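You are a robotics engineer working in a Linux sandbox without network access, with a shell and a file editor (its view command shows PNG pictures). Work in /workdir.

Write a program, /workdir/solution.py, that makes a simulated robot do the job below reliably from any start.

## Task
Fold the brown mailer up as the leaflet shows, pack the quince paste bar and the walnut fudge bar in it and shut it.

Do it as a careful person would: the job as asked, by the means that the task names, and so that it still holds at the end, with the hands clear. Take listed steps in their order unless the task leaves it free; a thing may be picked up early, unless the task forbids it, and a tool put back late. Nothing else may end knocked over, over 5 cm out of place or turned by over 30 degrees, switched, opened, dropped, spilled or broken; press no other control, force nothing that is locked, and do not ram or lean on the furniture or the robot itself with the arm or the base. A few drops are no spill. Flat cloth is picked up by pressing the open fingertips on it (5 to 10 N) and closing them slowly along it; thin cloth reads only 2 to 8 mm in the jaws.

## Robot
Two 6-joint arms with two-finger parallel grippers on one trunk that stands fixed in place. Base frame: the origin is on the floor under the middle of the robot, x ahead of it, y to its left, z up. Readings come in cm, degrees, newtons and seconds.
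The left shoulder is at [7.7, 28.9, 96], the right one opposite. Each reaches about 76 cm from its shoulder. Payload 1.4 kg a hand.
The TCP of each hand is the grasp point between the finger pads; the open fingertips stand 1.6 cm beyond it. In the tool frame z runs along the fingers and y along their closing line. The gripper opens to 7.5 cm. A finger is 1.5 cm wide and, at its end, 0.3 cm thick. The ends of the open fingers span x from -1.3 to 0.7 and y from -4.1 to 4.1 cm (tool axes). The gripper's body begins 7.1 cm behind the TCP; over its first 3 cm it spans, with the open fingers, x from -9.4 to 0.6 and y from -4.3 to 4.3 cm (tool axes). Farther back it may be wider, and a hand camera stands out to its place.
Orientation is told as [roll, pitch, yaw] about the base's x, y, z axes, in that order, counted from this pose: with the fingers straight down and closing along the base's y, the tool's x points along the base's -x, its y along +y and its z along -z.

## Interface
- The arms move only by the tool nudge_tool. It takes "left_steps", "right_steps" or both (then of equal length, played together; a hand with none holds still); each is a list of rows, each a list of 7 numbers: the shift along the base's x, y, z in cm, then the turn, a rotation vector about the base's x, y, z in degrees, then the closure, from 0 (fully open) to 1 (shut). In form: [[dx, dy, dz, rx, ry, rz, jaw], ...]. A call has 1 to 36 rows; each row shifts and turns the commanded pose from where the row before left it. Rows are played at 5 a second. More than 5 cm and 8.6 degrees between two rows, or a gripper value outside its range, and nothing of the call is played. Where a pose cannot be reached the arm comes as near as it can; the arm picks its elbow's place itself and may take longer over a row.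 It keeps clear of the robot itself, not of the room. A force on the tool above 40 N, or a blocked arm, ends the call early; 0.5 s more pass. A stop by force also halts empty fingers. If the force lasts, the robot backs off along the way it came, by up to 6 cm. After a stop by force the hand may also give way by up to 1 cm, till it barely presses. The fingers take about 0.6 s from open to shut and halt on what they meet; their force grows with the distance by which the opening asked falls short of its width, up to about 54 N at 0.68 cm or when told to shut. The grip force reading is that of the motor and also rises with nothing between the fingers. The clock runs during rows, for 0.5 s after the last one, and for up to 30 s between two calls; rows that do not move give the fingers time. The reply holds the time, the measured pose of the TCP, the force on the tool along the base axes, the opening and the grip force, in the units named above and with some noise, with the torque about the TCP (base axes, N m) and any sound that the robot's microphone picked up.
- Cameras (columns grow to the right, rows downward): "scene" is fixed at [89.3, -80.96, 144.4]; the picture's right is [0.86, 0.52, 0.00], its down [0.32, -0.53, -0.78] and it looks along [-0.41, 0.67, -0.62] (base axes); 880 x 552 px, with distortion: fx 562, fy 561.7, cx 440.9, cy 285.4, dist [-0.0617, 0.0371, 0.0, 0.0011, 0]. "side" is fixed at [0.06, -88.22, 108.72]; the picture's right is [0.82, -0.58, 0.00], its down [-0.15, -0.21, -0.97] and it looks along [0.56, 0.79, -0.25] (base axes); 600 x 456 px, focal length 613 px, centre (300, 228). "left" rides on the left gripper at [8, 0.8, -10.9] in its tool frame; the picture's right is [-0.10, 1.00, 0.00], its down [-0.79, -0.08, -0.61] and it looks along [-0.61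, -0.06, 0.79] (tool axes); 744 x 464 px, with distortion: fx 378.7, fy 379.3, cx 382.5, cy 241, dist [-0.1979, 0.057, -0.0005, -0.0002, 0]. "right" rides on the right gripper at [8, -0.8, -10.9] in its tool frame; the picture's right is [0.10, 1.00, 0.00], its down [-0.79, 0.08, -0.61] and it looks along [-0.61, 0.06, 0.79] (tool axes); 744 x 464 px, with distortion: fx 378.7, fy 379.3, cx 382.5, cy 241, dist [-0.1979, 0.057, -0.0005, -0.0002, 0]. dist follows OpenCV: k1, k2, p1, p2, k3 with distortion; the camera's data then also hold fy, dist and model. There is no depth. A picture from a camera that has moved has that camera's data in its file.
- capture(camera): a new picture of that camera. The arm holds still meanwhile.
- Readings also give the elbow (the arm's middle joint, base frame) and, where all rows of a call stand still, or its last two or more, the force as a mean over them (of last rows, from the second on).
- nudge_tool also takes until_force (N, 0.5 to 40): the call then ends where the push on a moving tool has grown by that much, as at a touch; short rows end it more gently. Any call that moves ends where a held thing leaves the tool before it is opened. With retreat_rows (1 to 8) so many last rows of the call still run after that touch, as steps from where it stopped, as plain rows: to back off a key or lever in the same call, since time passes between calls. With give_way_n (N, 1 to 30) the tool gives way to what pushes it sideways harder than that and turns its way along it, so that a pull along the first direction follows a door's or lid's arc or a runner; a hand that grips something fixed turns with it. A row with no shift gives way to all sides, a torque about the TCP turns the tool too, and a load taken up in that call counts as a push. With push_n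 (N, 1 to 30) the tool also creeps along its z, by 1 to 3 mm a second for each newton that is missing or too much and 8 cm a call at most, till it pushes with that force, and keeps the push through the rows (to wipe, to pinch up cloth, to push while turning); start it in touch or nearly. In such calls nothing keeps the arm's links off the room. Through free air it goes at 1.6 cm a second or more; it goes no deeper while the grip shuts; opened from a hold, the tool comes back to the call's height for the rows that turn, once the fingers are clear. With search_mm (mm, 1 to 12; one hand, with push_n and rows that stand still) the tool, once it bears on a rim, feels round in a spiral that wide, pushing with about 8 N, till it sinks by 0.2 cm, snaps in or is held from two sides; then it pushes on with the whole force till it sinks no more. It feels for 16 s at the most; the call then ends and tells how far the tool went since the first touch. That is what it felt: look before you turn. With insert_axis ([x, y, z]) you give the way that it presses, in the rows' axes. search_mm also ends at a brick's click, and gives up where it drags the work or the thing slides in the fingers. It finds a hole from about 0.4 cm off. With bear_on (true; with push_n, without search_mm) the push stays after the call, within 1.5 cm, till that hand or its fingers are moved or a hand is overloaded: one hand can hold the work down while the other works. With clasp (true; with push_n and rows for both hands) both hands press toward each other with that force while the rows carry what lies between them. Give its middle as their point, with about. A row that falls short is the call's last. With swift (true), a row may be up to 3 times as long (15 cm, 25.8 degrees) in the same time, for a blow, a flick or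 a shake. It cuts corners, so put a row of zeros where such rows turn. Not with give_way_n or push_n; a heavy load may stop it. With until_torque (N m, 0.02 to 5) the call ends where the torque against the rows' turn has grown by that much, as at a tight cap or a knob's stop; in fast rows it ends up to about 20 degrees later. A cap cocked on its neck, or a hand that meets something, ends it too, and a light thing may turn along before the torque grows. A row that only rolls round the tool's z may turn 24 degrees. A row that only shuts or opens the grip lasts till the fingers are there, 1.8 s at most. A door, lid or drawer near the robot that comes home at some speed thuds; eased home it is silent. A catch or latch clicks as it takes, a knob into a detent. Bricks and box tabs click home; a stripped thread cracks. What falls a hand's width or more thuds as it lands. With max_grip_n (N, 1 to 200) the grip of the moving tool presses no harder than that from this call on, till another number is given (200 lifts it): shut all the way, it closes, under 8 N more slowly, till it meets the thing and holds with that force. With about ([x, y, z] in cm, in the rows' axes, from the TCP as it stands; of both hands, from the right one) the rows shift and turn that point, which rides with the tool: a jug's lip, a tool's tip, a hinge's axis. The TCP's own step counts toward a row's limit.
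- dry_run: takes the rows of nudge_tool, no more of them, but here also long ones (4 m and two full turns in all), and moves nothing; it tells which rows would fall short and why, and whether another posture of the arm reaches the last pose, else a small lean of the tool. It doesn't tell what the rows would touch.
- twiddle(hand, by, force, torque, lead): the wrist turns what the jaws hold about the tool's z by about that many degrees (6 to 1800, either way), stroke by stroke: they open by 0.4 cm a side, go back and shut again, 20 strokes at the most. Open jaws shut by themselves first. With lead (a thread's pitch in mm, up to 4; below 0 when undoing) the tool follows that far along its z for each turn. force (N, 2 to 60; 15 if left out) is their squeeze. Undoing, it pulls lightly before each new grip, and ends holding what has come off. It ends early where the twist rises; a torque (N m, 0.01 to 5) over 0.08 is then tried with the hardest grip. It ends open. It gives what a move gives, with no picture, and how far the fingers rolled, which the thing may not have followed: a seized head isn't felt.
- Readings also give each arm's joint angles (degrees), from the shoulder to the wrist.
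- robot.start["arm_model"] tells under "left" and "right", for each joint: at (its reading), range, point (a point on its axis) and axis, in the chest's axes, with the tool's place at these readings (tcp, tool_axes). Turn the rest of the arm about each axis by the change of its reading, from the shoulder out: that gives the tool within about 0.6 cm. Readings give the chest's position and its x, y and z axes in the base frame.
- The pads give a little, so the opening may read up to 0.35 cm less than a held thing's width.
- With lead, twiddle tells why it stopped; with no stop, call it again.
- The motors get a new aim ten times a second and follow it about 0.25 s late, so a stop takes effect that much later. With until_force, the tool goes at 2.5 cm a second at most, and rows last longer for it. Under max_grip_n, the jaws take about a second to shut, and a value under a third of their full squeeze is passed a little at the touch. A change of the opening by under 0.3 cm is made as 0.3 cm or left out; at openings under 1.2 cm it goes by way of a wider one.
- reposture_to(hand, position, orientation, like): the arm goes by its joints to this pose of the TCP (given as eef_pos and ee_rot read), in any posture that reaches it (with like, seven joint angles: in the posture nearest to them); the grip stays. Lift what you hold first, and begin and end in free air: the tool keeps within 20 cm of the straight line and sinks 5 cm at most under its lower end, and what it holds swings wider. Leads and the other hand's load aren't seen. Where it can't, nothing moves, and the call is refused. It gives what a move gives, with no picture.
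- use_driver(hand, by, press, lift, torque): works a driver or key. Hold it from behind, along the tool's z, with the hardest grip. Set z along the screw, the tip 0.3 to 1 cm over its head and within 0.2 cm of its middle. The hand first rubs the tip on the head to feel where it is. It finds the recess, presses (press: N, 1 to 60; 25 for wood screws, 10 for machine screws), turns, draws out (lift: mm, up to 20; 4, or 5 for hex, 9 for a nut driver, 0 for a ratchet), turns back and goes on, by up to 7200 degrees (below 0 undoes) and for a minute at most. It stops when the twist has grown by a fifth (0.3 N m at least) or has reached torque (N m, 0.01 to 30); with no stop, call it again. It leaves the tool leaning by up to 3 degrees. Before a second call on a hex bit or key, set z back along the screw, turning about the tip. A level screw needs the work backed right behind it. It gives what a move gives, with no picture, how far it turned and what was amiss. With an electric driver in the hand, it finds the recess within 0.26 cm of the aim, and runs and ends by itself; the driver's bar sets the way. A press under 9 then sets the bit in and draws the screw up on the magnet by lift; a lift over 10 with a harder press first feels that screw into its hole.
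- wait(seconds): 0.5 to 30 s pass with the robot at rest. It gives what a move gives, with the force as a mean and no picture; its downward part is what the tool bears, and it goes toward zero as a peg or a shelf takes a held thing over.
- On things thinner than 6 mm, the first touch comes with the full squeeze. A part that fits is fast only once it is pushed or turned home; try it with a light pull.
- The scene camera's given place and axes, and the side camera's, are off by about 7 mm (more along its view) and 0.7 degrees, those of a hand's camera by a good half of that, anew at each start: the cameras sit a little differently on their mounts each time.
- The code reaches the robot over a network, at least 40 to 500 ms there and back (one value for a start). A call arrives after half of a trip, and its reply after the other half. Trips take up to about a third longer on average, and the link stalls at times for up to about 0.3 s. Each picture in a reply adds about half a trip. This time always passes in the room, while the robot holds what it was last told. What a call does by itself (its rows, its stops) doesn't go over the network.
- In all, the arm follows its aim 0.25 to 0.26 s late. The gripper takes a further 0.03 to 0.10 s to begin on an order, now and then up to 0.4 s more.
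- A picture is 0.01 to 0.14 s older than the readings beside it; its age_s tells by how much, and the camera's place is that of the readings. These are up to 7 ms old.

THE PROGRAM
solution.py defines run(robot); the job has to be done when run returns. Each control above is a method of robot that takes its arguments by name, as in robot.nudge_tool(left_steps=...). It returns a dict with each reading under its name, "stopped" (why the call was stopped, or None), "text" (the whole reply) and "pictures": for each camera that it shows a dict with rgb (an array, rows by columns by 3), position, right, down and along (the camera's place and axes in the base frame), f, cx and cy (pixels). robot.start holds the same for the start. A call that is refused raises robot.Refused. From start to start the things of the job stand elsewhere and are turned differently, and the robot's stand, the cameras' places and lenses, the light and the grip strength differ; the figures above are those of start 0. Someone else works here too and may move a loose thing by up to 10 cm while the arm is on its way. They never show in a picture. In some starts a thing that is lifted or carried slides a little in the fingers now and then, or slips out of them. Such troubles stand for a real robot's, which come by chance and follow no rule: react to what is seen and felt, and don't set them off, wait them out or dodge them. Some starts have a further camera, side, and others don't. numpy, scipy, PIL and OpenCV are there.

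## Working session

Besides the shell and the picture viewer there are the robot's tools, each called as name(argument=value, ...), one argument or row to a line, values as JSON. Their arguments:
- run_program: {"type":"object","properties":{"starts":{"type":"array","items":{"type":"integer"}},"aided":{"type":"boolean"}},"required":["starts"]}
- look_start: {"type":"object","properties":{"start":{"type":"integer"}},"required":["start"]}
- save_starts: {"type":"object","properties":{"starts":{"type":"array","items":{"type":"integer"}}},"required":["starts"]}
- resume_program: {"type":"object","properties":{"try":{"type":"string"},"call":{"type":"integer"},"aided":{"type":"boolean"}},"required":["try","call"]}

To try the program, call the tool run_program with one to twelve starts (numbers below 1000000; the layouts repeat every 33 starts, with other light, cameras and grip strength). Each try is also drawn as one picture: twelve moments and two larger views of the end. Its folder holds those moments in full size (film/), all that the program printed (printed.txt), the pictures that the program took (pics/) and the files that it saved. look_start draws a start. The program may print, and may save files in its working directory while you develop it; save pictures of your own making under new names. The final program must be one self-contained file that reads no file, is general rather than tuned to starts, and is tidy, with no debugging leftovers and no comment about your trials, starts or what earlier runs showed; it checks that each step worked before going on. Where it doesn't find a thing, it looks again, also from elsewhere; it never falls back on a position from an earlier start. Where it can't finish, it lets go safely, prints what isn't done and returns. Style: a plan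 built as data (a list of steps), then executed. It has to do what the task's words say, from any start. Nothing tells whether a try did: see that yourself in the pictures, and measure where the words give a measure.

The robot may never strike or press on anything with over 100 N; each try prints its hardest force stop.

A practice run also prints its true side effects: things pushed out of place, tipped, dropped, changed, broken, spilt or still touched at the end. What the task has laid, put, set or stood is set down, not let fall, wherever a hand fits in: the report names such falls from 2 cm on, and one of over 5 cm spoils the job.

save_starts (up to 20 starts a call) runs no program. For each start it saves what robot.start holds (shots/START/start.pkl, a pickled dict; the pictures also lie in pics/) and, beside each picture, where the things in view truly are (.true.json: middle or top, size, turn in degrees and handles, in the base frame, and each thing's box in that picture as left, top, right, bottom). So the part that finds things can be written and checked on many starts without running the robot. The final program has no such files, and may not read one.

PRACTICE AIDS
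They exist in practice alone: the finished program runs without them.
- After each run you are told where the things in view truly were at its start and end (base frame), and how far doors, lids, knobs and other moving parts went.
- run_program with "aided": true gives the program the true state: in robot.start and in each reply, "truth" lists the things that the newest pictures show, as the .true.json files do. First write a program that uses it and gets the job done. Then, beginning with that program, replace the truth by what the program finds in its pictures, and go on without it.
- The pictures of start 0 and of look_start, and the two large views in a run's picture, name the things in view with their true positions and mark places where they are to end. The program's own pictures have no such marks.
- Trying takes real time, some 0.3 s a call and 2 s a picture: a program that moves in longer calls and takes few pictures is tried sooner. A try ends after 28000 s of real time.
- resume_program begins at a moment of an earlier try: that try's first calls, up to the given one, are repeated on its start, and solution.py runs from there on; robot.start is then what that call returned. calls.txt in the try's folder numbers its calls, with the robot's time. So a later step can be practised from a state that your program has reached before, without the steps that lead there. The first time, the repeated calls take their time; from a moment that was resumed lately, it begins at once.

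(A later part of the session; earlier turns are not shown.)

```bash
cd /workdir; cat src/40_sight.py src/50_body.py
```

```text
# ---------------------------------------------------------------- seeing

# How a colour differs from the table's: the rise of its warmth, and the rise and fall of its greenness.
COLOURS = {"brown": ((0, 0.4), (-0.15, -0.09, 0.09, 0.15)),
           "red": ((0.3, 0.6), (-3, -2, -0.3, -0.2)),
           "yellow": ((0.3, 0.55), (0.07, 0.12, 2, 3))}


class Picture:
    """A picture with its camera's lens and place, what the arms hide in it, and its colours."""

    def __init__(self, camera, shot, belief):
        self.camera = camera
        self.reading = pose(shot["position"], squared(np.stack([shot["right"], shot["down"], shot["along"]], 1)))
        if camera in HANDS:
            self.arm = copy(belief.arms[camera])
            self.reading = self.arm.flex @ self.reading
        self.focal = vec(shot["f"], shot.get("fy", shot["f"]))
        self.centre = vec(shot["cx"], shot["cy"])
        self.dist = np.asarray(shot.get("dist", np.zeros(5)), float)
        self.smooth = cv2.GaussianBlur(shot["rgb"].astype(np.float32), (0, 0), 0.8)
        self.place = belief.camera_place(self, belief.state)
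        self.hidden = self.covered([part for arm in belief.arms.values() for part in arm.parts(arm.name != camera)], 13)
        red, green, blue = np.moveaxis(np.log(self.smooth / self.table_colour() + 0.02), -1, 0)
        self.warmth, self.greenness = red - blue, green - (red + blue) / 2
        self.card = self.likeness("brown")
        self.shade = np.where(self.hidden, np.nan, np.log(self.smooth.sum(2) + 30))

    def project(self, points, place=None):
        place = self.place if place is None else place
        seen = (points - place[:3, 3]) @ place[:3, :3]
        flat = np.clip(seen[..., :2] / np.maximum(seen[..., 2:], 0.5), -3, 3)
        x, y = flat[..., 0], flat[..., 1]
        k1, k2, p1, p2 = self.dist[:4]
        r2 = np.minimum(x * x + y * y, 3)
        radial = 1 + k1 * r2 + k2 * r2 * r2
        return np.stack([x * radial + 2 * p1 * x * y + p2 * (r2 + 2 * x * x),
                         y * radial + p1 * (r2 + 2 * y * y) + 2 * p2 * x * y], -1) * self.focal + self.centre

    def covered(self, solids, margin=1):
        """The pixels behind convex solids, each given by points on it."""
        mask = np.zeros(self.smooth.shape[:2], np.uint8)
        for points in solids:
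            points = points[(points - self.place[:3, 3]) @ self.place[:3, 2] > 2]
            if len(points) > 2:
                fill(mask, cv2.convexHull(self.project(points).astype(np.float32)))
        return cv2.dilate(mask, np.ones((margin, margin), np.uint8))

    def outline(self, poses):
        """The pixels behind the mailer."""
        mask = np.zeros(self.smooth.shape[:2], np.uint8)
        for name, face in product(PANELS, (-1, 1)):
            fill(mask, self.project(carry(poses[name], PANELS[name].rim + UP * face * BOARD / 2)))
        return mask

    def table_colour(self):
        pixels = self.project(np.mgrid[22:66:1.5, -55:55:1.5, TABLE:TABLE + 1].reshape(3, -1).T)
        pixels = pixels[sample(self.hidden, pixels, 1) == 0].astype(int)
        colours = self.smooth[pixels[:, 1], pixels[:, 0]] + 1
        warmth = np.log(colours[:, 0] / colours[:, 2])
        plain = (abs(warmth) < 0.33) & (colours.mean(1) > 50) & (colours.max(1) < 250)
        if plain.sum() < 10:
            return vec(150, 150, 150)
        grey = colours[plain & (warmth < np.percentile(warmth[plain], 20) + 0.1)]
        return np.median(grey / grey.mean(1, keepdims=True), 0) * 150

    def likeness(self, colour):
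        """How much each pixel has this colour, from 0 to 1; not a number where the arms hide it."""
        warm, green = COLOURS[colour]
        like = np.interp(self.warmth, warm, (0, 1)) * np.interp(self.greenness, green, (0, 1, 1, 0))
        return np.where(self.hidden, np.nan, like).astype(np.float32)


def sample(image, pixels, outside=0.0, order=1):
    return map_coordinates(image, [pixels[..., 1], pixels[..., 0]], order=order, cval=outside, output=np.float32)


def search(views, middle, span, steps, rounds):
    """The place (x, y, yaw) at which a thing best matches its colour, and how well, from 0 to 1.

    Each view is a picture, its likeness to the colour, points that should have the colour and points that should not.
    """
    def match(places):
        total, seen = np.zeros((2, len(places))), np.zeros((2, len(places)))
        spin, shift = np.exp(1j * np.radians(places[:, 2:])), places[:, :1] + 1j * places[:, 1:2]
        for picture, like, *groups in views:
            for i, points in enumerate(groups):
                flat = (points[:, 0] + 1j * points[:, 1]) * spin + shift
                world = np.stack([flat.real, flat.imag, np.broadcast_to(TABLE + points[:, 2], flat.shape)], -1)
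                values = sample(like, picture.project(world), np.nan, 0)
                total[i] += np.nansum(values - 0.5, 1) / len(points)
                seen[i] += np.isfinite(values).mean(1)
        return total[0] / (seen[0] + 0.15) - total[1] / (seen[1] + 0.15)

    def grid(span, steps):
        return np.array(list(product(*[step * np.arange(-(half // step), half // step + 1)
                                       for half, step in zip(span, steps)])))

    places, steps = middle + grid(span, steps), vec(*steps)
    for _ in range(rounds):
        scores = np.concatenate([match(part) for part in np.array_split(places, 1 + len(places) // 2000)])
        order, steps = np.argsort(-scores), steps / 2
        best = places[order[0]], scores[order[0]]
        places = np.unique((places[order[:12], None] + grid(steps * 1.01, steps)).reshape(-1, 3), axis=0)
    return best


class Belief:
    """What is known, and how well, of the arms' flaws, the scene camera, the mailer's place and its creases."""
    FLAWS = {"left": slice(0, 18), "right": slice(18, 36)}
    SCENE, PLACE, ANGLES = slice(36, 42), slice(42, 45), slice(45, 61)
    JITTER = {"left": slice(61, 67), "right": slice(67, 73), "scene": slice(73, 79)}

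    def __init__(self, arms):
        self.arms = arms
        spread = np.r_[FLAW_SPREAD, FLAW_SPREAD, [0.8] * 6, [2, 2, 3], [0.2] * len(CREASES), [0.1] * 18]
        self.state, self.doubt = np.zeros(len(spread)), np.diag(spread ** 2)
        self.jitter = 1.0
        self.loose = []             # the creases that may have moved unnoticed

    @property
    def place(self):
        return self.state[self.PLACE]

    def index(self, crease):
        return self.ANGLES.start + CREASES.index(crease)

    def angle(self, crease):
        return self.state[self.index(crease)]

    def spread(self, crease):
        return self.doubt[self.index(crease), self.index(crease)] ** 0.5

    def poses(self, state=None):
        state = self.state if state is None else state
        return panel_poses(state[self.PLACE], state[self.ANGLES])

    def reset(self, where, values, spread):
        """Forget some of the state and put a guess in its stead."""
        self.state[where] = values
        self.doubt[where, :] = self.doubt[:, where] = 0
        index = np.arange(len(self.state))[where]
        self.doubt[index, index] = np.square(spread)

    def guess(self, crease, angle, spread):
        self.reset(self.index(crease), angle, spread)

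    def fix(self, crease, angle):
        self.guess(crease, angle, 0.3)
        self.loose = [name for name in self.loose if name != crease]

    def loosen(self, shift, yaw):
        """Allow for the mailer's having moved, and its bent creases."""
        self.doubt[self.PLACE, self.PLACE] += np.diag(vec(shift, shift, yaw) ** 2)
        for crease in self.loose:
            self.doubt[self.index(crease), self.index(crease)] += 2 * (abs(self.angle(crease)) > 5)

    def settle(self):
        """Stop learning the errors of the arms and cameras, which the flat blank shows best."""
        self.reset(slice(0, 42), self.state[:42].copy(), 0.001)
        self.jitter, self.loose = 2.0, [crease for crease in CREASES if "top" not in crease]

    def camera_place(self, picture, state):
        jitter = shifted(state[self.JITTER[picture.camera]])
        if picture.camera not in HANDS:
            return picture.reading @ shifted(state[self.SCENE]) @ jitter
        flaws = state[self.FLAWS[picture.camera]]
        return picture.arm.correction(picture.arm.joints, flaws) @ picture.reading @ shifted(flaws[12:]) @ jitter

    def camera_slope(self, picture, state):
        """How the camera shifts and turns with each number of the state."""
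        slope, numbers = np.zeros((6, len(state))), np.arange(len(state))
        here = self.camera_place(picture, state)
        for i in np.r_[numbers[self.FLAWS.get(picture.camera, self.SCENE)], numbers[self.JITTER[picture.camera]]]:
            there = self.camera_place(picture, state + 0.1 * (numbers == i))
            slope[:, i] = 10 * np.r_[there[:3, 3] - here[:3, 3], np.radians(turn_between(here[:3, :3], there[:3, :3]))]
        return slope

    def find(self, pictures, span, steps):
        """Search around the believed place for the mailer as it is now folded."""
        poses, views = self.poses(), []
        to_floor = np.linalg.inv(poses["floor"])
        inner, outer = (np.vstack([carry(poses[name], (panel.rim + np.cross(panel.along, UP) * gap)[1::4])
                                   for name, panel in PANELS.items() if panel.reach > 2]) for gap in (-1.3, 1.6))
        flat = abs(self.state[self.ANGLES]).max() < 10
        for picture in pictures:
            free = np.array([not is_card(point) for point in carry(to_floor, outer)]) if flat \
                else sample(picture.outline(poses), picture.project(outer)) == 0
            views.append((picture, picture.card, carry(to_floor, inner[::2]), carry(to_floor, outer[free])))
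        self.reset(self.PLACE, search(views, self.place, span, steps, 4)[0], (1, 1, 3))

    def edge_slopes(self, picture, camera_slope, poses, points, owners, normals):
        """By how many pixels each edge point moves outward with each number of the state."""
        pixels = picture.project(points)
        pull = np.stack([((picture.project(points + 0.01 * axis) - pixels) * normals).sum(1) * 100
                         for axis in np.eye(3)], 1)
        slopes = -np.c_[pull, np.cross(points - picture.place[:3, 3], pull)] @ camera_slope
        slopes[:, self.PLACE] = np.c_[pull[:, :2], np.radians(np.cross(points - poses["floor"][:3, 3], pull)[:, 2])]
        for name in set(owners):
            own = owners == name
            for crease in hangs_on(name):
                pivot, axis = carry(poses[crease], PANELS[crease].pivot), poses[crease][:3, :3] @ PANELS[crease].axis
                slopes[own, self.index(crease)] = np.radians(np.cross(points[own] - pivot, pull[own]) @ axis)
        return slopes

    def fit(self, pictures):
        """Fit the state to the mailer's outline. Gives it with its doubt, and how many edge points are seen and met."""
        for camera, where in self.JITTER.items():
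            self.reset(where, 0, self.jitter * (0.2 if camera == "scene" else 1) * np.repeat((0.07, 0.12), 3))
        state, sure = self.state.copy(), np.linalg.inv(self.doubt)
        views = [(picture, self.camera_slope(picture, state)) for picture in pictures]
        for reach in (48, 32, 20, 12, 8, 5, 4, 3):
            poses, edges = self.poses(state), []
            for picture, camera_slope in views:
                picture.place = self.camera_place(picture, state)
                points, owners, pixels, normals = silhouette(picture, poses)
                slopes = self.edge_slopes(picture, camera_slope, poses, points, owners, normals)
                leeway = np.minimum(reach, 3 + 3 * np.sqrt(((slopes @ self.doubt) * slopes).sum(1)))
                edges.append((slopes, *find_edges(picture.card, pixels, normals, leeway)))
            slopes, offsets, clear, found = map(np.concatenate, zip(*edges))
            start = state.copy()
            for softness in np.geomspace(max(1, reach / 2), max(0.8, reach / 10), 6):
                misses = offsets - slopes @ (state - start)
                weights = found / (1 + (misses / softness) ** 2) / max(2, reach / 4) ** 2
                evidence = (slopes.T * weights) @ slopes
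                state = start + np.linalg.solve(sure + evidence,
                                                slopes.T @ (weights * offsets) + sure @ (self.state - start))
        return state, np.linalg.inv(sure + evidence), clear.sum(), (found & (abs(misses) < 2)).sum()

    def scanned(self, pictures, state):
        """A copy of this belief, with each crease tried at all its angles and set where its edges are clearly seen."""
        trial, state, angles = copy(self), state.copy(), np.arange(-48, 150, 2.0)
        trial.state, trial.doubt = self.state.copy(), self.doubt.copy()
        for crease in self.loose:
            poses, index = self.poses(state), self.index(crease)
            scores = sum(edge_scores(picture, poses, crease, angles - state[index]) for picture in pictures)
            surprise = (angles - self.angle(crease)) / max(2, self.spread(crease))
            best = np.argmax(scores - np.minimum(surprise ** 2 / 2, 8))
            if scores[best] > 4 and (self.spread(crease) > 2.5 or abs(surprise[best]) > 4):
                trial.guess(crease, angles[best], 2.5)
                state[index] = angles[best]
        return trial

    def learn(self, pictures):
        """Take up what the pictures show, if the mailer's outline is met in them."""
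        state, doubt, seen, met = self.fit(pictures)
        if self.loose and met > 0.3 * seen:
            state, doubt, seen, met = self.scanned(pictures, state).fit(pictures)
        if met < max(50, 0.52 * seen):
            return False
        self.accept(state, doubt)
        return True

    def accept(self, state, doubt):
        self.state, self.doubt = state, (doubt + doubt.T) / 2
        for name, arm in self.arms.items():
            arm.flaws = state[self.FLAWS[name]].copy()

    def see_fingertips(self, picture):
        """Learn how a hand's camera sits on its mount from where it shows the two fingertips."""
        mount = np.arange(len(self.state))[self.FLAWS[picture.camera]][12:]
        for side in (-1, 1):
            corner = carry(picture.arm.reading, (0.62, side * (picture.arm.opening / 2 + 0.1), 1.58))
            expected = picture.project(corner, picture.reading @ shifted(self.state[mount]))
            seen = find_fingertip(picture, expected)
            if seen is None:
                continue
            slopes = np.zeros((2, len(self.state)))
            for i, change in zip(mount, 0.1 * np.eye(6)):
                moved = picture.project(corner, picture.reading @ shifted(self.state[mount] + change))
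                slopes[:, i] = 10 * (moved - expected)
            doubt = slopes @ self.doubt @ slopes.T + 2.5 ** 2 * np.eye(2)
            if (seen - expected) @ np.linalg.solve(doubt, seen - expected) < 12:
                gain = self.doubt @ slopes.T @ np.linalg.inv(doubt)
< truncated 55 characters > expected), self.doubt - gain @ slopes @ self.doubt)


def silhouette(picture, poses):
    """The mailer's edges that stand against the background: points, panels, pixels and outward normals."""
    points, owners, alongs, outs = [], [], [], []
    for (name, panel), face in product(PANELS.items(), (-1, 1)):
        axes, rim = poses[name][:3, :3], carry(poses[name], panel.rim + UP * face * BOARD / 2)
        out, sight = np.cross(panel.along, UP) @ axes.T, rim - picture.place[:3, 3]
        keep = ((sight * out).sum(1) * (sight @ axes[:, 2] * face) < 0) & (sight @ picture.place[:3, 2] > 3)
        points.append(rim[keep])
        owners += [name] * keep.sum()
        alongs.append(panel.along[keep] @ axes.T)
        outs.append(out[keep] + axes[:, 2] * face)
    points, alongs, outs = np.vstack(points), np.vstack(alongs), np.vstack(outs)
    pixels = picture.project(points)
    normals = unit(picture.project(points + 0.05 * alongs) - pixels) @ [[0, 1], [-1, 0]]
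    normals *= np.sign(((picture.project(points + 0.05 * outs) - pixels) * normals).sum(1, keepdims=True))
    free = sample(picture.outline(poses), pixels[:, None] + normals[:, None] * [[2.5], [4.5]], 1).max(1) < 0.5
    return points[free], np.array(owners)[free], pixels[free], normals[free]


def edge_scores(picture, poses, crease, turns):
    """For each further turn of a crease, how well the edges that it carries are seen, against card or background."""
    moving = [name for name in PANELS if crease in hangs_on(name)]
    pivot, axis = carry(poses[crease], PANELS[crease].pivot), poses[crease][:3, :3] @ PANELS[crease].axis
    spins = np.array([turn(axis * angle) for angle in turns])
    rims = np.concatenate([carry(poses[name], (panel.rim + np.array([0, 0.9, 0])[:, None, None] * panel.along
                                               - np.array([0, 0, 0.8])[:, None, None] * np.cross(panel.along, UP))[:, ::2])
                           for name, panel in PANELS.items() if name in moving], 1)
    points, ahead, within = (rims[:, None] - pivot) @ spins.swapaxes(1, 2) + pivot
    eye, hidden = picture.place[:3, 3], False
    for name, panel in PANELS.items():
        eyes, seen = (((eye - pivot) @ spins + pivot)[:, None], rims[0]) if name in moving else (eye, points)
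        hidden = hidden | panel.hides(carry(np.linalg.inv(poses[name]), eyes), carry(np.linalg.inv(poses[name]), seen))
    pixels = picture.project(points)
    along = picture.project(ahead) - pixels
    across = pixels + np.arange(-3, 4)[:, None, None, None] * (unit(along) @ [[0, 1], [-1, 0]])
    shade, card = sample(picture.shade, across, np.nan), sample(picture.card, across, np.nan)
    step = np.maximum(abs(shade[2:] - shade[:-2]) / 0.15 * np.minimum(1, 1.5 * card.max(0)), abs(card[2:] - card[:-2]) / 0.35)
    edge = (np.minimum(step, 1) * vec(0.6, 0.9, 1, 0.9, 0.6)[:, None, None]).max(0)
    bare = sample(picture.card, picture.project(within), np.nan) < 0.25
    return np.nansum((edge - 0.35 - 0.5 * bare) * np.minimum(1, np.linalg.norm(along, axis=-1) / 6) * ~hidden, 1)


def find_edges(card, pixels, normals, leeway):
    """Along each normal, the offset of the likeliest step from card to background; whether in view; whether found."""
    reach = int(leeway.max(initial=1)) + 5
    steps = np.arange(-reach, reach + 1)
    line = sample(card, pixels[:, None] + steps[:, None] * normals[:, None], np.nan)
    drop = (line[:, :-6] + line[:, 1:-5] + line[:, 2:-4] - line[:, 4:-2] - line[:, 5:-1] - line[:, 6:]) / 3
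    steps, rows = steps[3:-3], np.arange(len(pixels))
    clear = np.isfinite(drop[:, reach - 3])
    drop = np.nan_to_num(drop)
    best = np.argmax(drop * np.clip(1 - 0.4 * (steps / leeway[:, None]) ** 2, 0, 1), 1).clip(1, len(steps) - 2)
    before, peak, after = drop[rows, best - 1], drop[rows, best], drop[rows, best + 1]
    offsets = steps[best] + np.clip(0.5 * (before - after) / np.minimum(before - 2 * peak + after, -1e-3), -1, 1)
    return offsets, clear, (peak > 0.35) & (abs(offsets) <= leeway)


def find_fingertip(picture, expected):
    """The top of the dark finger near a pixel, or None."""
    x, y = (expected - 25).astype(int)
    patch = picture.smooth[y:y + 60, x:x + 51].max(2)
    dark, behind = np.percentile(patch[50:], 15), np.percentile(patch[:8], 20)
    _, labels = cv2.connectedComponents((patch < (dark + behind) / 2).astype(np.uint8))
    rows, columns = np.nonzero(labels == np.bincount(labels[-1][labels[-1] > 0], minlength=2).argmax())
    if behind < dark + 35 or not len(rows) or rows.min() == 0 or np.ptp(columns[rows <= rows.min() + 3]) > 12:
        return None
    return vec(x + columns[rows <= rows.min() + 2].mean(), y + rows.min() - 0.5)


# ---------------------------------------------------------------- moving

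LONGEST_LEAD = vec(4, 4, 2.5)


class Body:
    """The robot with what it believes: moves the hands to true poses and takes pictures."""

    def __init__(self, robot):
        self.robot = robot
        self.arms = {name: Arm(name, robot.start) for name in HANDS}
        self.belief = Belief(self.arms)
        self.sounds, self.pictures = [], []
        self.depth = None               # how far from the robot the blank is to be folded
        self.bars = {}                  # each bar's place as last seen
        self.done = set()               # what was heard or felt to be done

    def read(self, reply):
        for arm in self.arms.values():
            arm.read(reply)
        self.sounds.append(reply.get("heard", ""))

    def heard(self, sound):
        return sound in "".join(self.sounds)

    def wait(self, seconds):
        self.read(self.robot.wait(seconds=seconds))

    def picture(self, camera):
        reply = self.robot.capture(camera=camera)
        self.sounds.append(reply.get("heard", ""))
        return Picture(camera, reply["pictures"][camera], self.belief)

    def look(self, *cameras, shift=0.6, yaw=2.0):
        """Fit the belief to new pictures, searching around if the mailer is not where it was. Gives how far it moved."""
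        belief, before = self.belief, self.belief.place.copy()
        self.pictures = [self.picture(camera) for camera in ("scene",) + (cameras or HANDS)]
        belief.loosen(shift, yaw)
        if not belief.learn(self.pictures):
            belief.find(self.pictures, (14, 14, 45), (2, 2, 9))
            if not belief.learn(self.pictures):
                belief.reset(Belief.PLACE, before, (2, 2, 5))
                raise Trouble("the mailer is not to be seen")
        return np.linalg.norm((belief.place - before) * (1, 1, 0.2))

    def regain(self):
        """A stop or a row that falls short shifts the robot's command: set it anew. The hands must be in free air."""
        for arm in self.arms.values():
            if np.linalg.norm(arm.tip(arm.aim.at) - arm.aim.point) > 0.6:
                tilt = Rotation.from_matrix(arm.command[:3, :3] @ FINGERS_DOWN).as_euler("xyz", degrees=True)
                self.read(self.robot.reposture_to(hand=arm.name, position=arm.command[:3, 3].tolist(),
                                                  orientation=tilt.tolist(), like=np.insert(arm.asked, 2, 0).tolist()))

    def reaches(self, routes, margin=2):
        for hand, route in routes.items():
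            arm = self.arms[hand]
            joints = arm.posture(route[0])[0]
            for aim in route:
                joints, miss = arm.solve(aim.pose(), joints)
                if miss > 0.1 or abs(joints - arm.limits).min() < margin:
                    return False
        return True

    def travel(self, aims, pace=3.5, rest=0):
        """Go through free air, turning the tools the way round that their wrists allow; straight, where that can be."""
        def route(arm, aim, straight):
            last, vias = arm.posture(aim)[0], []
            for share in np.linspace(0, 1, 5 if straight else 9)[1:-1]:
                joints = arm.goal + (last - arm.goal) * share
                tool = arm.foot(arm.flaws) @ arm.chain(joints + arm.flaws[:6])[0]
                via = replace(arm.aim.toward(aim, share), axes=tool[:3, :3])
                joints, miss = arm.solve(via.pose(), joints)
                if not straight or miss > 0.1 or abs(joints - arm.limits).min() < 6:
                    via = replace(via, point=carry(tool, via.at))
                vias.append(via)
            return vias + [aim]

        try:
            self.move({hand: route(self.arms[hand], aim, True) for hand, aim in aims.items()}, pace, rest)
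        except OutOfReach:
            self.move({hand: route(self.arms[hand], aim, False) for hand, aim in aims.items()}, pace, rest)

    def move(self, routes, pace=2.0, rest=0, **options):
        """Take hands through their aims in step with each other, by `pace` cm a row, and slow down at the end."""
        routes = {hand: [route] if isinstance(route, Aim) else route for hand, route in routes.items()}
        arms = [self.arms[hand] for hand in routes]
        saved = [(arm.aim, arm.goal, arm.lead) for arm in arms]
        commands, legs = [], list(zip(*routes.values()))
        try:
            for number, leg in enumerate(legs, 1):
                count = max(rows_between(arm.aim, aim, pace) for arm, aim in zip(arms, leg))
                shares = np.arange(1, count + 1) / count
                for share in np.r_[shares[:-1], 1 - 0.25 / count, 1] if number == len(legs) else shares:
                    aims = [arm.aim.toward(aim, share) for arm, aim in zip(arms, leg)]
                    commands.append([(arm.command_for(aim), aim.jaw) for arm, aim in zip(arms, aims)])
                for arm, aim in zip(arms, leg):
                    arm.aim = aim
        except OutOfReach:
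            for arm, state in zip(arms, saved):
                arm.aim, arm.goal, arm.lead = state
            raise
        self.play(arms, commands + commands[-1:] * rest, **options)

    def set_jaws(self, hand, opening):
        """Ask for an opening in one step: on something thin, how far it falls short of its width sets the squeeze."""
        arm = self.arms[hand]
        arm.aim = replace(arm.aim, jaw=1 - opening / FULL_OPENING)
        self.play([arm], [[(arm.asked, arm.aim.jaw)]] * 4, max_grip_n=200)

    def play(self, arms, commands, **options):
        """Send the hands' commands as rows, in as few calls as they fit in."""
        rows, states = {f"{arm.name}_steps": [] for arm in arms}, []
        for command in commands:
            goals = [arm.chain(joints)[0] for arm, (joints, _) in zip(arms, command)]
            steps = [np.r_[goal[:3, 3] - arm.command[:3, 3], turn_between(arm.command[:3, :3], goal[:3, :3])]
                     for arm, goal in zip(arms, goals)]
            parts = 1 + int(max(max(np.linalg.norm(step[:3]) / 4.9, np.linalg.norm(step[3:]) / 8.4) for step in steps))
            for arm, step, goal, (joints, jaw) in zip(arms, steps, goals, command):
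                arm.command, arm.asked, arm.jaw = goal, joints, float(np.clip(jaw, 0, 1))
                rows[f"{arm.name}_steps"] += [[*(step / parts).tolist(), arm.jaw]] * parts
            states += [[(arm.command, arm.asked) for arm in arms]] * parts
        for first in range(0, len(states), 36):
            reply = self.robot.nudge_tool(**{key: own[first:first + 36] for key, own in rows.items()}, **options)
            short = next((reply[key] for key in reply if "out of reach" in key), None)
            if reply["stopped"] or short:
                self.take_stop(arms, reply, short and states[first + int(re.search(r"\d+", short)[0]) - 1])
                if "held thing left" in str(reply["stopped"]):
                    return
                raise Trouble(f"the move was cut short ({reply['stopped'] or short})")
            self.read(reply)

    def take_stop(self, arms, reply, last_row):
        """A row that falls short stays the command; after any other stop, the command is where the hands are."""
        for i, arm in enumerate(arms):
            arm.asked = last_row[i][1] if last_row else np.array(reply[f"{arm.name}_joint angles"])[JOINTS]
        self.read(reply)
        for i, arm in enumerate(arms):
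            arm.command = last_row[i][0] if last_row else arm.reading
            arm.aim_here()

    def trace(self, routes, pace=0.5, rest=0, leeway=4.0):
        """Push hands from aim to aim, and after each aim make up for what they fell short of it."""
        leads = {hand: np.zeros(3) for hand in routes}
        for aims in zip(*routes.values()):
            self.move({hand: aim.moved(leads[hand], aim.force) for hand, aim in zip(routes, aims)}, pace, rest)
            for hand, aim in zip(routes, aims):
                miss = aim.point - self.arms[hand].tip(aim.at)
                if np.linalg.norm(miss) > leeway:
                    raise Trouble(f"the {hand} hand has strayed from its way")
                leads[hand] = np.clip(leads[hand] + 0.8 * miss, -LONGEST_LEAD, LONGEST_LEAD)

    def at(self, u, v, z):
        """A point given in the mailer's axes."""
        return carry(self.belief.poses()["floor"], (u, v, z))

    def way(self, u, v, z):
        """A direction given in the mailer's axes."""
        return turn(UP * self.belief.place[2]) @ vec(u, v, z)

    def panel(self, name, angles=()):
        """A panel's pose, with some creases at other angles than they are believed to be."""
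        return panel_poses(self.belief.place, [dict(angles).get(c, self.belief.angle(c)) for c in CREASES])[name]

    def local(self, point):
        return carry(np.linalg.inv(self.belief.poses()["floor"]), point)


def rows_between(first, second, pace):
    distance = np.linalg.norm(carry(first.pose(), second.at) - second.point)
    twist = np.linalg.norm(turn_between(first.axes, second.axes))
    return int(np.ceil(max(distance / pace, twist / 7, np.linalg.norm(second.force - first.force) / 4,
                           abs(second.jaw - first.jaw) * 3, 0.1)))


def leaning(lean, toward, camera):
    """A tool that leans from upright toward one level direction, with its camera toward another."""
    upright = np.stack([unit(camera), np.cross(-UP, unit(camera)), -UP], 1)
    return turn(np.cross(UP, unit(toward)) * lean) @ upright


def bearing(degrees):
    return vec(cos(degrees), sin(degrees), 0)


def pad(axes, toward, opening=FULL_OPENING):
    """The inner corner of the fingertip that lies toward a direction, in the tool's axes."""
    return TIP + (0, np.sign(axes[:, 1] @ toward) * opening / 2, 0)


def level(vector):
    return vector * (1, 1, 0)


def withdrawn(aim, distance):
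    return aim.moved(-distance * aim.axes[:, 2])


def viewpoint(target, direction, distance, rise):
    """The aim at which a hand's camera sees a target, clear of the open fingers, from this direction and rise."""
    tool = leaning(70 - rise, direction, direction)
    return Aim(target + distance * (cos(rise) * direction + sin(rise) * UP) + tool @ (TIP - CAMERA), tool, 0)
```

```bash
cd /workdir; cat src/55_looking.py; sed -n 1,300p src/60_skills.py
```

```text
# ---------------------------------------------------------------- looking round

VIEWS = ((115, 45, 42), (135, 44, 52), (85, 38, 50))        # bearing, distance and rise of the hands' cameras


def watching(body, hand, side, distance, rise):
    """The aim from which a hand's camera overlooks the mailer."""
    middle, way = np.clip(body.at(0, 0, 3), (40, -10, 0), (47, 10, 100)), bearing(-SIDE[hand] * side)
    return viewpoint(middle + 4 * way, way, distance, rise)


def stand_back(body):
    """Take both hands clear of the mailer and look at it, from one side after another till it is seen."""
    for view in VIEWS:
        with suppress(Trouble):
            body.travel({hand: watching(body, hand, *view) for hand in HANDS}, rest=1)
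            body.regain()
            return body.look()
    raise Trouble("the mailer is not to be seen")


def survey(body):
    """Find the flat blank on the table, and from close views of it learn the errors of the arms and cameras."""
    belief = body.belief
    for side, distance, rise in VIEWS:
        body.travel({hand: viewpoint(vec(44, 0, TABLE), bearing(-SIDE[hand] * side), distance + 7, rise)
                     for hand in HANDS}, rest=1)
        pictures = [body.picture(camera) for camera in ("scene",) + HANDS]
        belief.reset(Belief.PLACE, (43, 0, 0), 1)
        belief.find(pictures, (21, 30, 180), (3, 3, 10))
        if belief.learn(pictures):
            break
    else:
        raise Trouble("the mailer is not to be seen")
    body.depth = np.clip(belief.place[0] - 3, 38, 43)
    middle = np.clip(body.at(0, 6, 0), (38, -4, 0), (46, 4, 100))
    for x, y, z, lean, toward, camera in ((-4, 15, 14, 5, 0, 180), (-2, 12, 10, 40, 90, 180), (2, 14, 9, 30, 160, 200),
                                          (0, 16, 15, 15, 90, 100), (-3, 13, 9, 35, 100, 110)):
        body.travel({hand: Aim(middle + (x, -s * y, z), leaning(lean, bearing(-s * toward), bearing(-s * camera)), 0)
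                     for hand, s in SIDE.items()}, rest=2)
        pictures = [body.picture(hand) for hand in HANDS]
        for picture in pictures:
            belief.see_fingertips(picture)
        if not belief.learn(pictures):
            body.look()
    body.done.add("survey")

# ---------------------------------------------------------------- handling the card

FIN = vec(-1.8, 0, 0.45)        # a point on the sloping edge of the fingers, on the side away from the camera
# Pairs of places on the blank's rim between which two fingertips can hold it, in both orders and on both halves:
# for each place u, v and the bearing from which it is open.
NOOKS = [[(s * u, v, 90 - s * (90 - way)) for u, v, way in pair[::order]] for s, order, pair in product((1, -1), (1, -1), (
    [(14.7, 6.3, 45), (-14.7, -6.3, 225)], [(10.2, 12.2, 20), (-10.2, 12.2, 160)], [(10.2, 12.2, 20), (-14.7, -6.3, 225)],
    [(8.6, 22.6, 35), (-14.7, -6.3, 225)], [(8.6, 22.6, 35), (3, -12, -90)], [(3, 28.4, 90), (3, -12, -90)]))]
EAR_FOLDED = 70
AHEAD = vec(1, 0, 0)
FACING = vec(41, 0, -90)        # the mailer's place once its front and back wall stand: lid away from the robot


def hand_toward(direction):
    return "left" if direction[1] > 0 else "right"


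def homeward(body, hand, point):
    return unit(level(body.arms[hand].points[0] - point))


def ease_off(body, shifts):
    """Take the push off hands where they have got to, and draw them away."""
    routes = {}
    for hand, shift in shifts.items():
        arm = body.arms[hand]
        here = replace(arm.aim, point=arm.tip(arm.aim.at))
        routes[hand] = [here.moved(0.1 * unit(shift)), here.moved(shift)]
    body.move(routes)


def crosswise(body):
    """Where the flat blank is to lie: with its lid to the left or to the right, whichever is nearer."""
    yaw = 180 * round(body.belief.place[2] / 180)
    return vec(body.depth, -9 * cos(yaw), yaw)


def slide_routes(place, motion, nooks, lean):
    """The aims of two fingertips that stand on the table and carry the flat blank along between two of its nooks."""
    floors = [panel_poses(place + motion * share, [])["floor"] for share in np.linspace(0, 1, 7)]
    points = np.array([carry(floor, [(u, v, 0) for u, v, _ in nooks]) for floor in floors])
    routes = {}
    for hand, nook, own, other in zip(HANDS, nooks, points.swapaxes(0, 1), points.swapaxes(0, 1)[::-1]):
        inwards, ways, out = unit(other - own), unit(np.gradient(own, axis=0)), bearing(place[2] + nook[2])
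        backs = np.cross(UP, inwards) * SIDE[hand]
        tools = [leaning(np.interp(point[0], (28, 56), (3, lean)), back, back) for point, back in zip(own, backs)]
        aims = [Aim(point + 0.7 * abs(tool[2, 0]) * UP, tool, 1, 2.5 * inward + 1.2 * (way - UP))
                for point, tool, inward, way in zip(own, tools, inwards, ways)]
        routes[hand] = [aims[0].moved(2 * out + 7 * UP), aims[0].moved(2 * out + 0.7 * UP), aims[0].moved(2 * out, -2 * UP),
                        aims[0].moved(0, -2.5 * out - 1.5 * UP)] + aims
    return routes


def slide_blank(body):
    """Take the flat blank between two fingertips, and slide and turn it as far toward its place as they reach."""
    place = body.belief.place.copy()
    gap = crosswise(body) - place

    def skew(routes):
        """How far the fingertips stand behind one another, at the worst; too near the robot counts as well."""
        left, right = (np.array([aim.point for aim in routes[hand]]) for hand in HANDS)
        return np.degrees(np.arccos(unit(left - right)[:, 1].min())) + 8 * max(0, 29 - np.r_[left, right][:, 0].min())

    for share, lean in product((1, 0.8, 0.6, 0.4, 0.2), (15, 30)):
        choices = sorted((slide_routes(place, gap * share, nooks, lean) for nooks in NOOKS), key=skew)
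        routes = next((routes for routes in choices if skew(routes) < 48 and body.reaches(routes)), None)
        if routes:
            break
    else:
        raise Trouble("the mailer is out of reach")
    body.travel({hand: route[0] for hand, route in routes.items()})
    if body.look() > 1:
        raise Trouble("the mailer has been moved")
    body.move({hand: route[1] for hand, route in routes.items()}, pace=2.5)
    body.move({hand: route[2:4] for hand, route in routes.items()}, pace=0.6, rest=1)
    body.trace({hand: route[4:] for hand, route in routes.items()}, pace=1)
    ease_off(body, {hand: 6 * UP - level(route[-1].force) / 4 for hand, route in routes.items()})
    body.belief.state[Belief.PLACE] += gap * share
    body.belief.loosen(1.5, 5)


def hold_down(body, hand, point, tool, press=18):
    down = Aim(point, tool, 1)
    body.move({hand: [withdrawn(down, 7), withdrawn(down, 0.7)]}, pace=3)
    body.move({hand: down.moved(0, -press * UP)}, pace=0.6)


def against_holder(body, hand, aims, **options):
    """Take one hand through its aims while the other holds the mailer down and takes up half the sideways push."""
    hold = body.arms[OTHER[hand]].aim
    body.move({hand: aims, OTHER[hand]: [hold.moved(0, hold.force * UP - level(aim.force) / 2) for aim in aims]},
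              **options)


def spot(name, reach, along, depth=0.0):
    """A point of the flat blank: from a panel's hinge outward, along the hinge, and below the panel's middle."""
    panel = PANELS[name]
    return panel.pivot + panel.out * reach + panel.axis * along - UP * depth


def springback(name, angle):
    """The moment with which a crease resists being folded slowly."""
    return PANELS[name].stiffness * min(angle, 0.35 * angle + 12)


def pry(body, hand, creases, edge, push, angle):
    """Press a finger against a flat panel's edge and raise it by friction, so slowly that its creases give."""
    name, arm = creases[-1], body.arms[hand]
    panel, out = PANELS[name], body.way(*PANELS[name].out)

    def aim(now):
        place = body.panel(name, dict.fromkeys(creases, now / len(creases)))
        tool = leaning(15 - now / 3, out, np.cross(out, UP) * -np.sign(out[1]))
        force = UP * (1 + 2 * springback(name, min(now / len(creases), 13)) / panel.reach) - push * panel.out
        return Aim(carry(place, edge), tool, 0.55, place[:3, :3] @ force, pad(tool, out, 0.45 * FULL_OPENING))

    touch, lift = aim(0).moved(0), 0
    body.travel({hand: touch.moved(1.5 * out + 7 * UP)})
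    body.move({hand: touch.moved(1.2 * out + 0.7 * UP)}, pace=3)
    route = [touch.moved(1.2 * out, -2 * UP), touch.moved(0, -2 * UP - 5 * out), touch.moved(0, -2 * UP - push * out)]
    against_holder(body, hand, route, pace=0.5)
    for step, now in enumerate(np.linspace(0, angle, 7)):
        goal = aim(now)
        against_holder(body, hand, [goal.moved(lift * UP, goal.force)], pace=0.15, rest=8 * (step in (3, 6)))
        if (goal.point - arm.tip(goal.at)) @ out > 1.8:
            break
        lift = np.clip(lift + 0.5 * (goal.point - arm.tip(goal.at))[2], -1, 1.2)
    here = replace(arm.aim, point=arm.tip(touch.at))
    against_holder(body, hand, [here.moved(0.5 * out), here.moved(2 * out), here.moved(4.5 * out + 6 * UP)], pace=1.5)
    for crease in creases:
        body.belief.guess(crease, 11, 6)


def pry_open(body, hand, creases, edge, push, angle=32):
    """Pry a flat panel up, a little harder each time, till a fingertip fits under its edge."""
    for more in (0, 0, 1.5, 3):
        if sum(map(body.belief.angle, creases)) < 8.5:
            pry(body, hand, creases, edge, push + more, angle)
            body.look()
    if sum(map(body.belief.angle, creases)) < 6:
        raise Trouble(f"the {creases[-1]} does not come off the table")


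def pressing(body, name, angles, point, tool, extra=0.0):
    """The aim at which a shut fingertip holds a panel, and the creases that it hangs on, at these angles."""
    place = body.panel(name, angles)
    force = springback(name, angles[name]) / ((point - PANELS[name].pivot) @ PANELS[name].out) + extra
    return Aim(carry(place, point), tool, 1, place[:3, 2] * force)


def near_side(body):
    """The sign of u on the robot's side, when the mailer lies crosswise."""
    return -np.sign(body.way(1, 0, 0)[0])


def wall_aims(body, name, angles, reach=4.6, **options):
    """The aims at which a fingertip holds the front or the back wall at these angles."""
    panel = PANELS[name]
    point = spot(name, reach, 3 * near_side(body) * panel.axis[0], 0.4)
    tool = leaning(55, body.way(*panel.out), -AHEAD)
    return [pressing(body, name, {name: angle}, point, tool, **options) for angle in angles]


def slip_under(body, hand, name, u, depth):
    """Slide a shut fingertip along the table under the raised edge of a panel."""
    panel = PANELS[name]
    out = body.way(*panel.out)
    low = Aim(body.at(u, 0, 0.3) + out * (panel.hinge + panel.reach), leaning(55, out, -AHEAD), 1)
    body.move({hand: [low.moved(2 * out + 2 * UP), low.moved(1.5 * out, -1.5 * UP)]}, pace=1.5)
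    body.trace({hand: [low.moved(-share * depth * out, -3 * out) for share in (0.3, 0.7, 1)]})


def overfold_wall(body, hand, name, angles):
    """Push a wall past upright and hold it there till its crease has given."""
    body.belief.guess(name, 68, 10)
    body.trace({hand: wall_aims(body, name, (*angles, 120, 120))})
    body.wait(3)
    body.move({hand: [aim.moved(0) for aim in wall_aims(body, name, (80, 50))]})


def raise_front_wall(body):
    body.belief.settle()
    back, u = body.way(0, 1, 0), 3 * near_side(body)
    hand, tool = hand_toward(-back), leaning(25, back, -AHEAD)
    body.travel({OTHER[hand]: Aim(body.at(u, 5, 10), tool, 1)})
    hold_down(body, OTHER[hand], body.at(u, 1, BOARD), tool)
    pry_open(body, hand, ["front wall"], vec(u, -11.78, 0.1), 11)
    slip_under(body, hand, "front wall", u, 1.8)
    overfold_wall(body, hand, "front wall", (25, 45, 65, 85, 105))
    ease_off(body, {hand: -6 * back + 5 * UP, OTHER[hand]: 3 * back + 9 * UP})


def raise_back_wall(body):
    """Lift the lid by its tuck flap till the back wall stays off the table, then get behind that wall and raise it."""
    back, u = body.way(0, 1, 0), 3 * near_side(body)
    hand, holding, tool = hand_toward(back), leaning(32, -back, -AHEAD), leaning(55, back, -AHEAD)
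    holder = OTHER[hand]

    def around(radius, angle):
        return Aim(body.at(u, 5.65 + radius * cos(angle), radius * sin(angle)), tool, 1)

    body.travel({holder: Aim(body.at(0, -6, 13), holding, 1), hand: Aim(body.at(0, 32, 12), leaning(15, back, -AHEAD), 0.55)})
    lying = body.belief.angle("back wall") < 20
    if lying and body.belief.angle("tuck flap") < 9:
        body.move({holder: Aim(body.at(0, 10, 9), holding, 1)}, pace=3)
        hold_down(body, holder, body.at(u, 16.5, BOARD), holding)
        pry_open(body, hand, ["tuck flap"], vec(u, 28.22, 0.1), 11)
        ease_off(body, {holder: 8 * UP})
    hold_down(body, holder, body.at(u, 0, BOARD), holding)
    body.belief.guess("back wall", 45, 20)
    if lying:
        radius = np.interp(body.belief.angle("tuck flap"), (20, 55), (19.7, 16.8))
        slip_under(body, hand, "tuck flap", u, 22.7 - radius)
        body.move({hand: [around(radius - angle / 90, angle) for angle in range(10, 101, 15)]}, pace=1.2, rest=8)
        body.move({hand: [around(20, 80), around(24, 55)]}, pace=2.5)
    body.move({hand: [around(25, 30), around(17, 11)]}, pace=2.5)
    body.trace({hand: [around(9, 19)]})
    overfold_wall(body, hand, "back wall", (40, 55, 70, 85, 105))
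    ease_off(body, {hand: 5 * back + 1 * UP, holder: -3 * back + 9 * UP})
    body.move({hand: body.arms[hand].aim.moved(14 * back + 5 * UP)}, pace=3)
    body.belief.guess("lid", 0, 5)


def squeeze_walls(body, angle=148):
    """Fold the front and the back wall toward each other, so far that they spring back to upright."""
    walls = {hand_toward(body.way(*PANELS[name].out)): name for name in ("front wall", "back wall")}
    outs = {hand: body.way(*PANELS[name].out) for hand, name in walls.items()}
    firsts = {hand: wall_aims(body, name, [body.belief.angle(name)], 5.3)[0] for hand, name in walls.items()}
    body.travel({hand: aim.moved((17 if walls[hand] == "back wall" else 8) * outs[hand] + 6 * UP)
                 for hand, aim in firsts.items()})
    body.move({hand: [aim.moved(4 * outs[hand]), aim.moved(outs[hand])] for hand, aim in firsts.items()})
    routes = {}
    for hand, name in walls.items():
        routes[hand] = [aim.moved(0, level(aim.force) * 0.3 - UP) for aim in wall_aims(body, name, (80, 95), 4.9)]
        routes[hand] += [aim.moved(0, aim.force * 0.7) for aim in wall_aims(body, name, (108, 120), 4.9)]
        routes[hand] += wall_aims(body, name, [131], 4.9)
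        routes[hand] += wall_aims(body, name, [141], 4.9, extra=6) + wall_aims(body, name, [angle] * 3, 4.9, extra=13)
    body.trace(routes, rest=2, leeway=1.8)
    body.wait(4)
    body.move({hand: [aim.moved(0, aim.force * share) for aim, share in zip(wall_aims(body, name, (120, 95, 70)), (0.6, 0.1, 0))]
               for hand, name in walls.items()}, pace=1)
    body.move({hand: body.arms[hand].aim.moved(9 * outs[hand] + 3 * UP) for hand in HANDS})
    for name in walls.values():
        body.belief.guess(name, 87, 6)
    for hand in HANDS:
        body.belief.guess(f"{hand} front ear", -7, 10)
        body.belief.guess(f"{hand} back ear", -15, 12)
    body.belief.guess("lid", -6, 5)
    body.belief.loosen(1.5, 4)


def gap_to(body, goal):
    return np.r_[goal[:2] - body.belief.place[:2], wrap(goal[2] - body.belief.place[2])]


def turn_by_front_wall(body):
    """Pinch the standing front wall and turn the mailer to face the robot, as far as the wrist allows."""
    place, wall, gap = body.belief.place.copy(), body.panel("front wall"), gap_to(body, FACING)
    hand = hand_toward(body.at(0, -20, 0))
    grip, floor = carry(wall, spot("front wall", 2.6, 0)), body.panel("floor")
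    upright = wall[:3, :3] @ PANELS["front wall"].out

    def stroke(side, share):
        across = side * wall[:3, 0]
        start = pose(grip, np.stack([across, np.cross(-upright, across), -upright], 1))
        places = [panel_poses(place + gap * part, [])["floor"] @ np.linalg.inv(floor) @ start
                  for part in np.linspace(0, share, 7)]
        return [Aim(there[:3, 3], there[:3, :3], 1) for there in places]

    side, share = next((side, share) for share in np.linspace(1, 0, 11) for side in (1, -1)
                       if body.reaches({hand: stroke(side, share)}, margin=8))
    route = stroke(side, share)
    start = replace(route[0], jaw=0.55)
    body.travel({hand: start.moved(9 * upright)})
    body.move({hand: start})
    body.move({hand: route[0]}, rest=4, max_grip_n=15)
    body.move({hand: route[1:]}, pace=1)
    end = replace(route[-1], jaw=0.6)
    body.move({hand: [end, end]}, rest=2)
    body.move({hand: end.moved(9 * UP)})
    body.belief.state[Belief.PLACE] += gap * share
    body.belief.loosen(1, 4)
    for name in ("front wall", "back wall"):
        body.belief.guess(name, body.belief.angle(name) - 2, 3)


def in_box(hand, out=15, back=28, roll=0):
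    """A tool that leans to its own side and toward the robot, its camera turned from the robot toward that side."""
    up = unit(vec(-np.tan(np.radians(back)), -SIDE[hand] * np.tan(np.radians(out)), 1))
    return leaning(np.degrees(np.arccos(up[2])), level(up), bearing(180 + SIDE[hand] * roll))


def fold_ear(body, hand, wall, angle=146):
    """Sweep an ear inward past square. The fingertip pushes low, so that the ear's wall is swayed little."""
    name, end = f"{hand} {wall} ear", 1 if wall == "back" else -1

    def aim(now, reach, height):
        back = np.interp(now, (30, 90), (10, 20) if wall == "back" else (20, 5))
        point = vec(SIDE[hand] * (9 + reach), end * (5.65 + height), -0.25)
```

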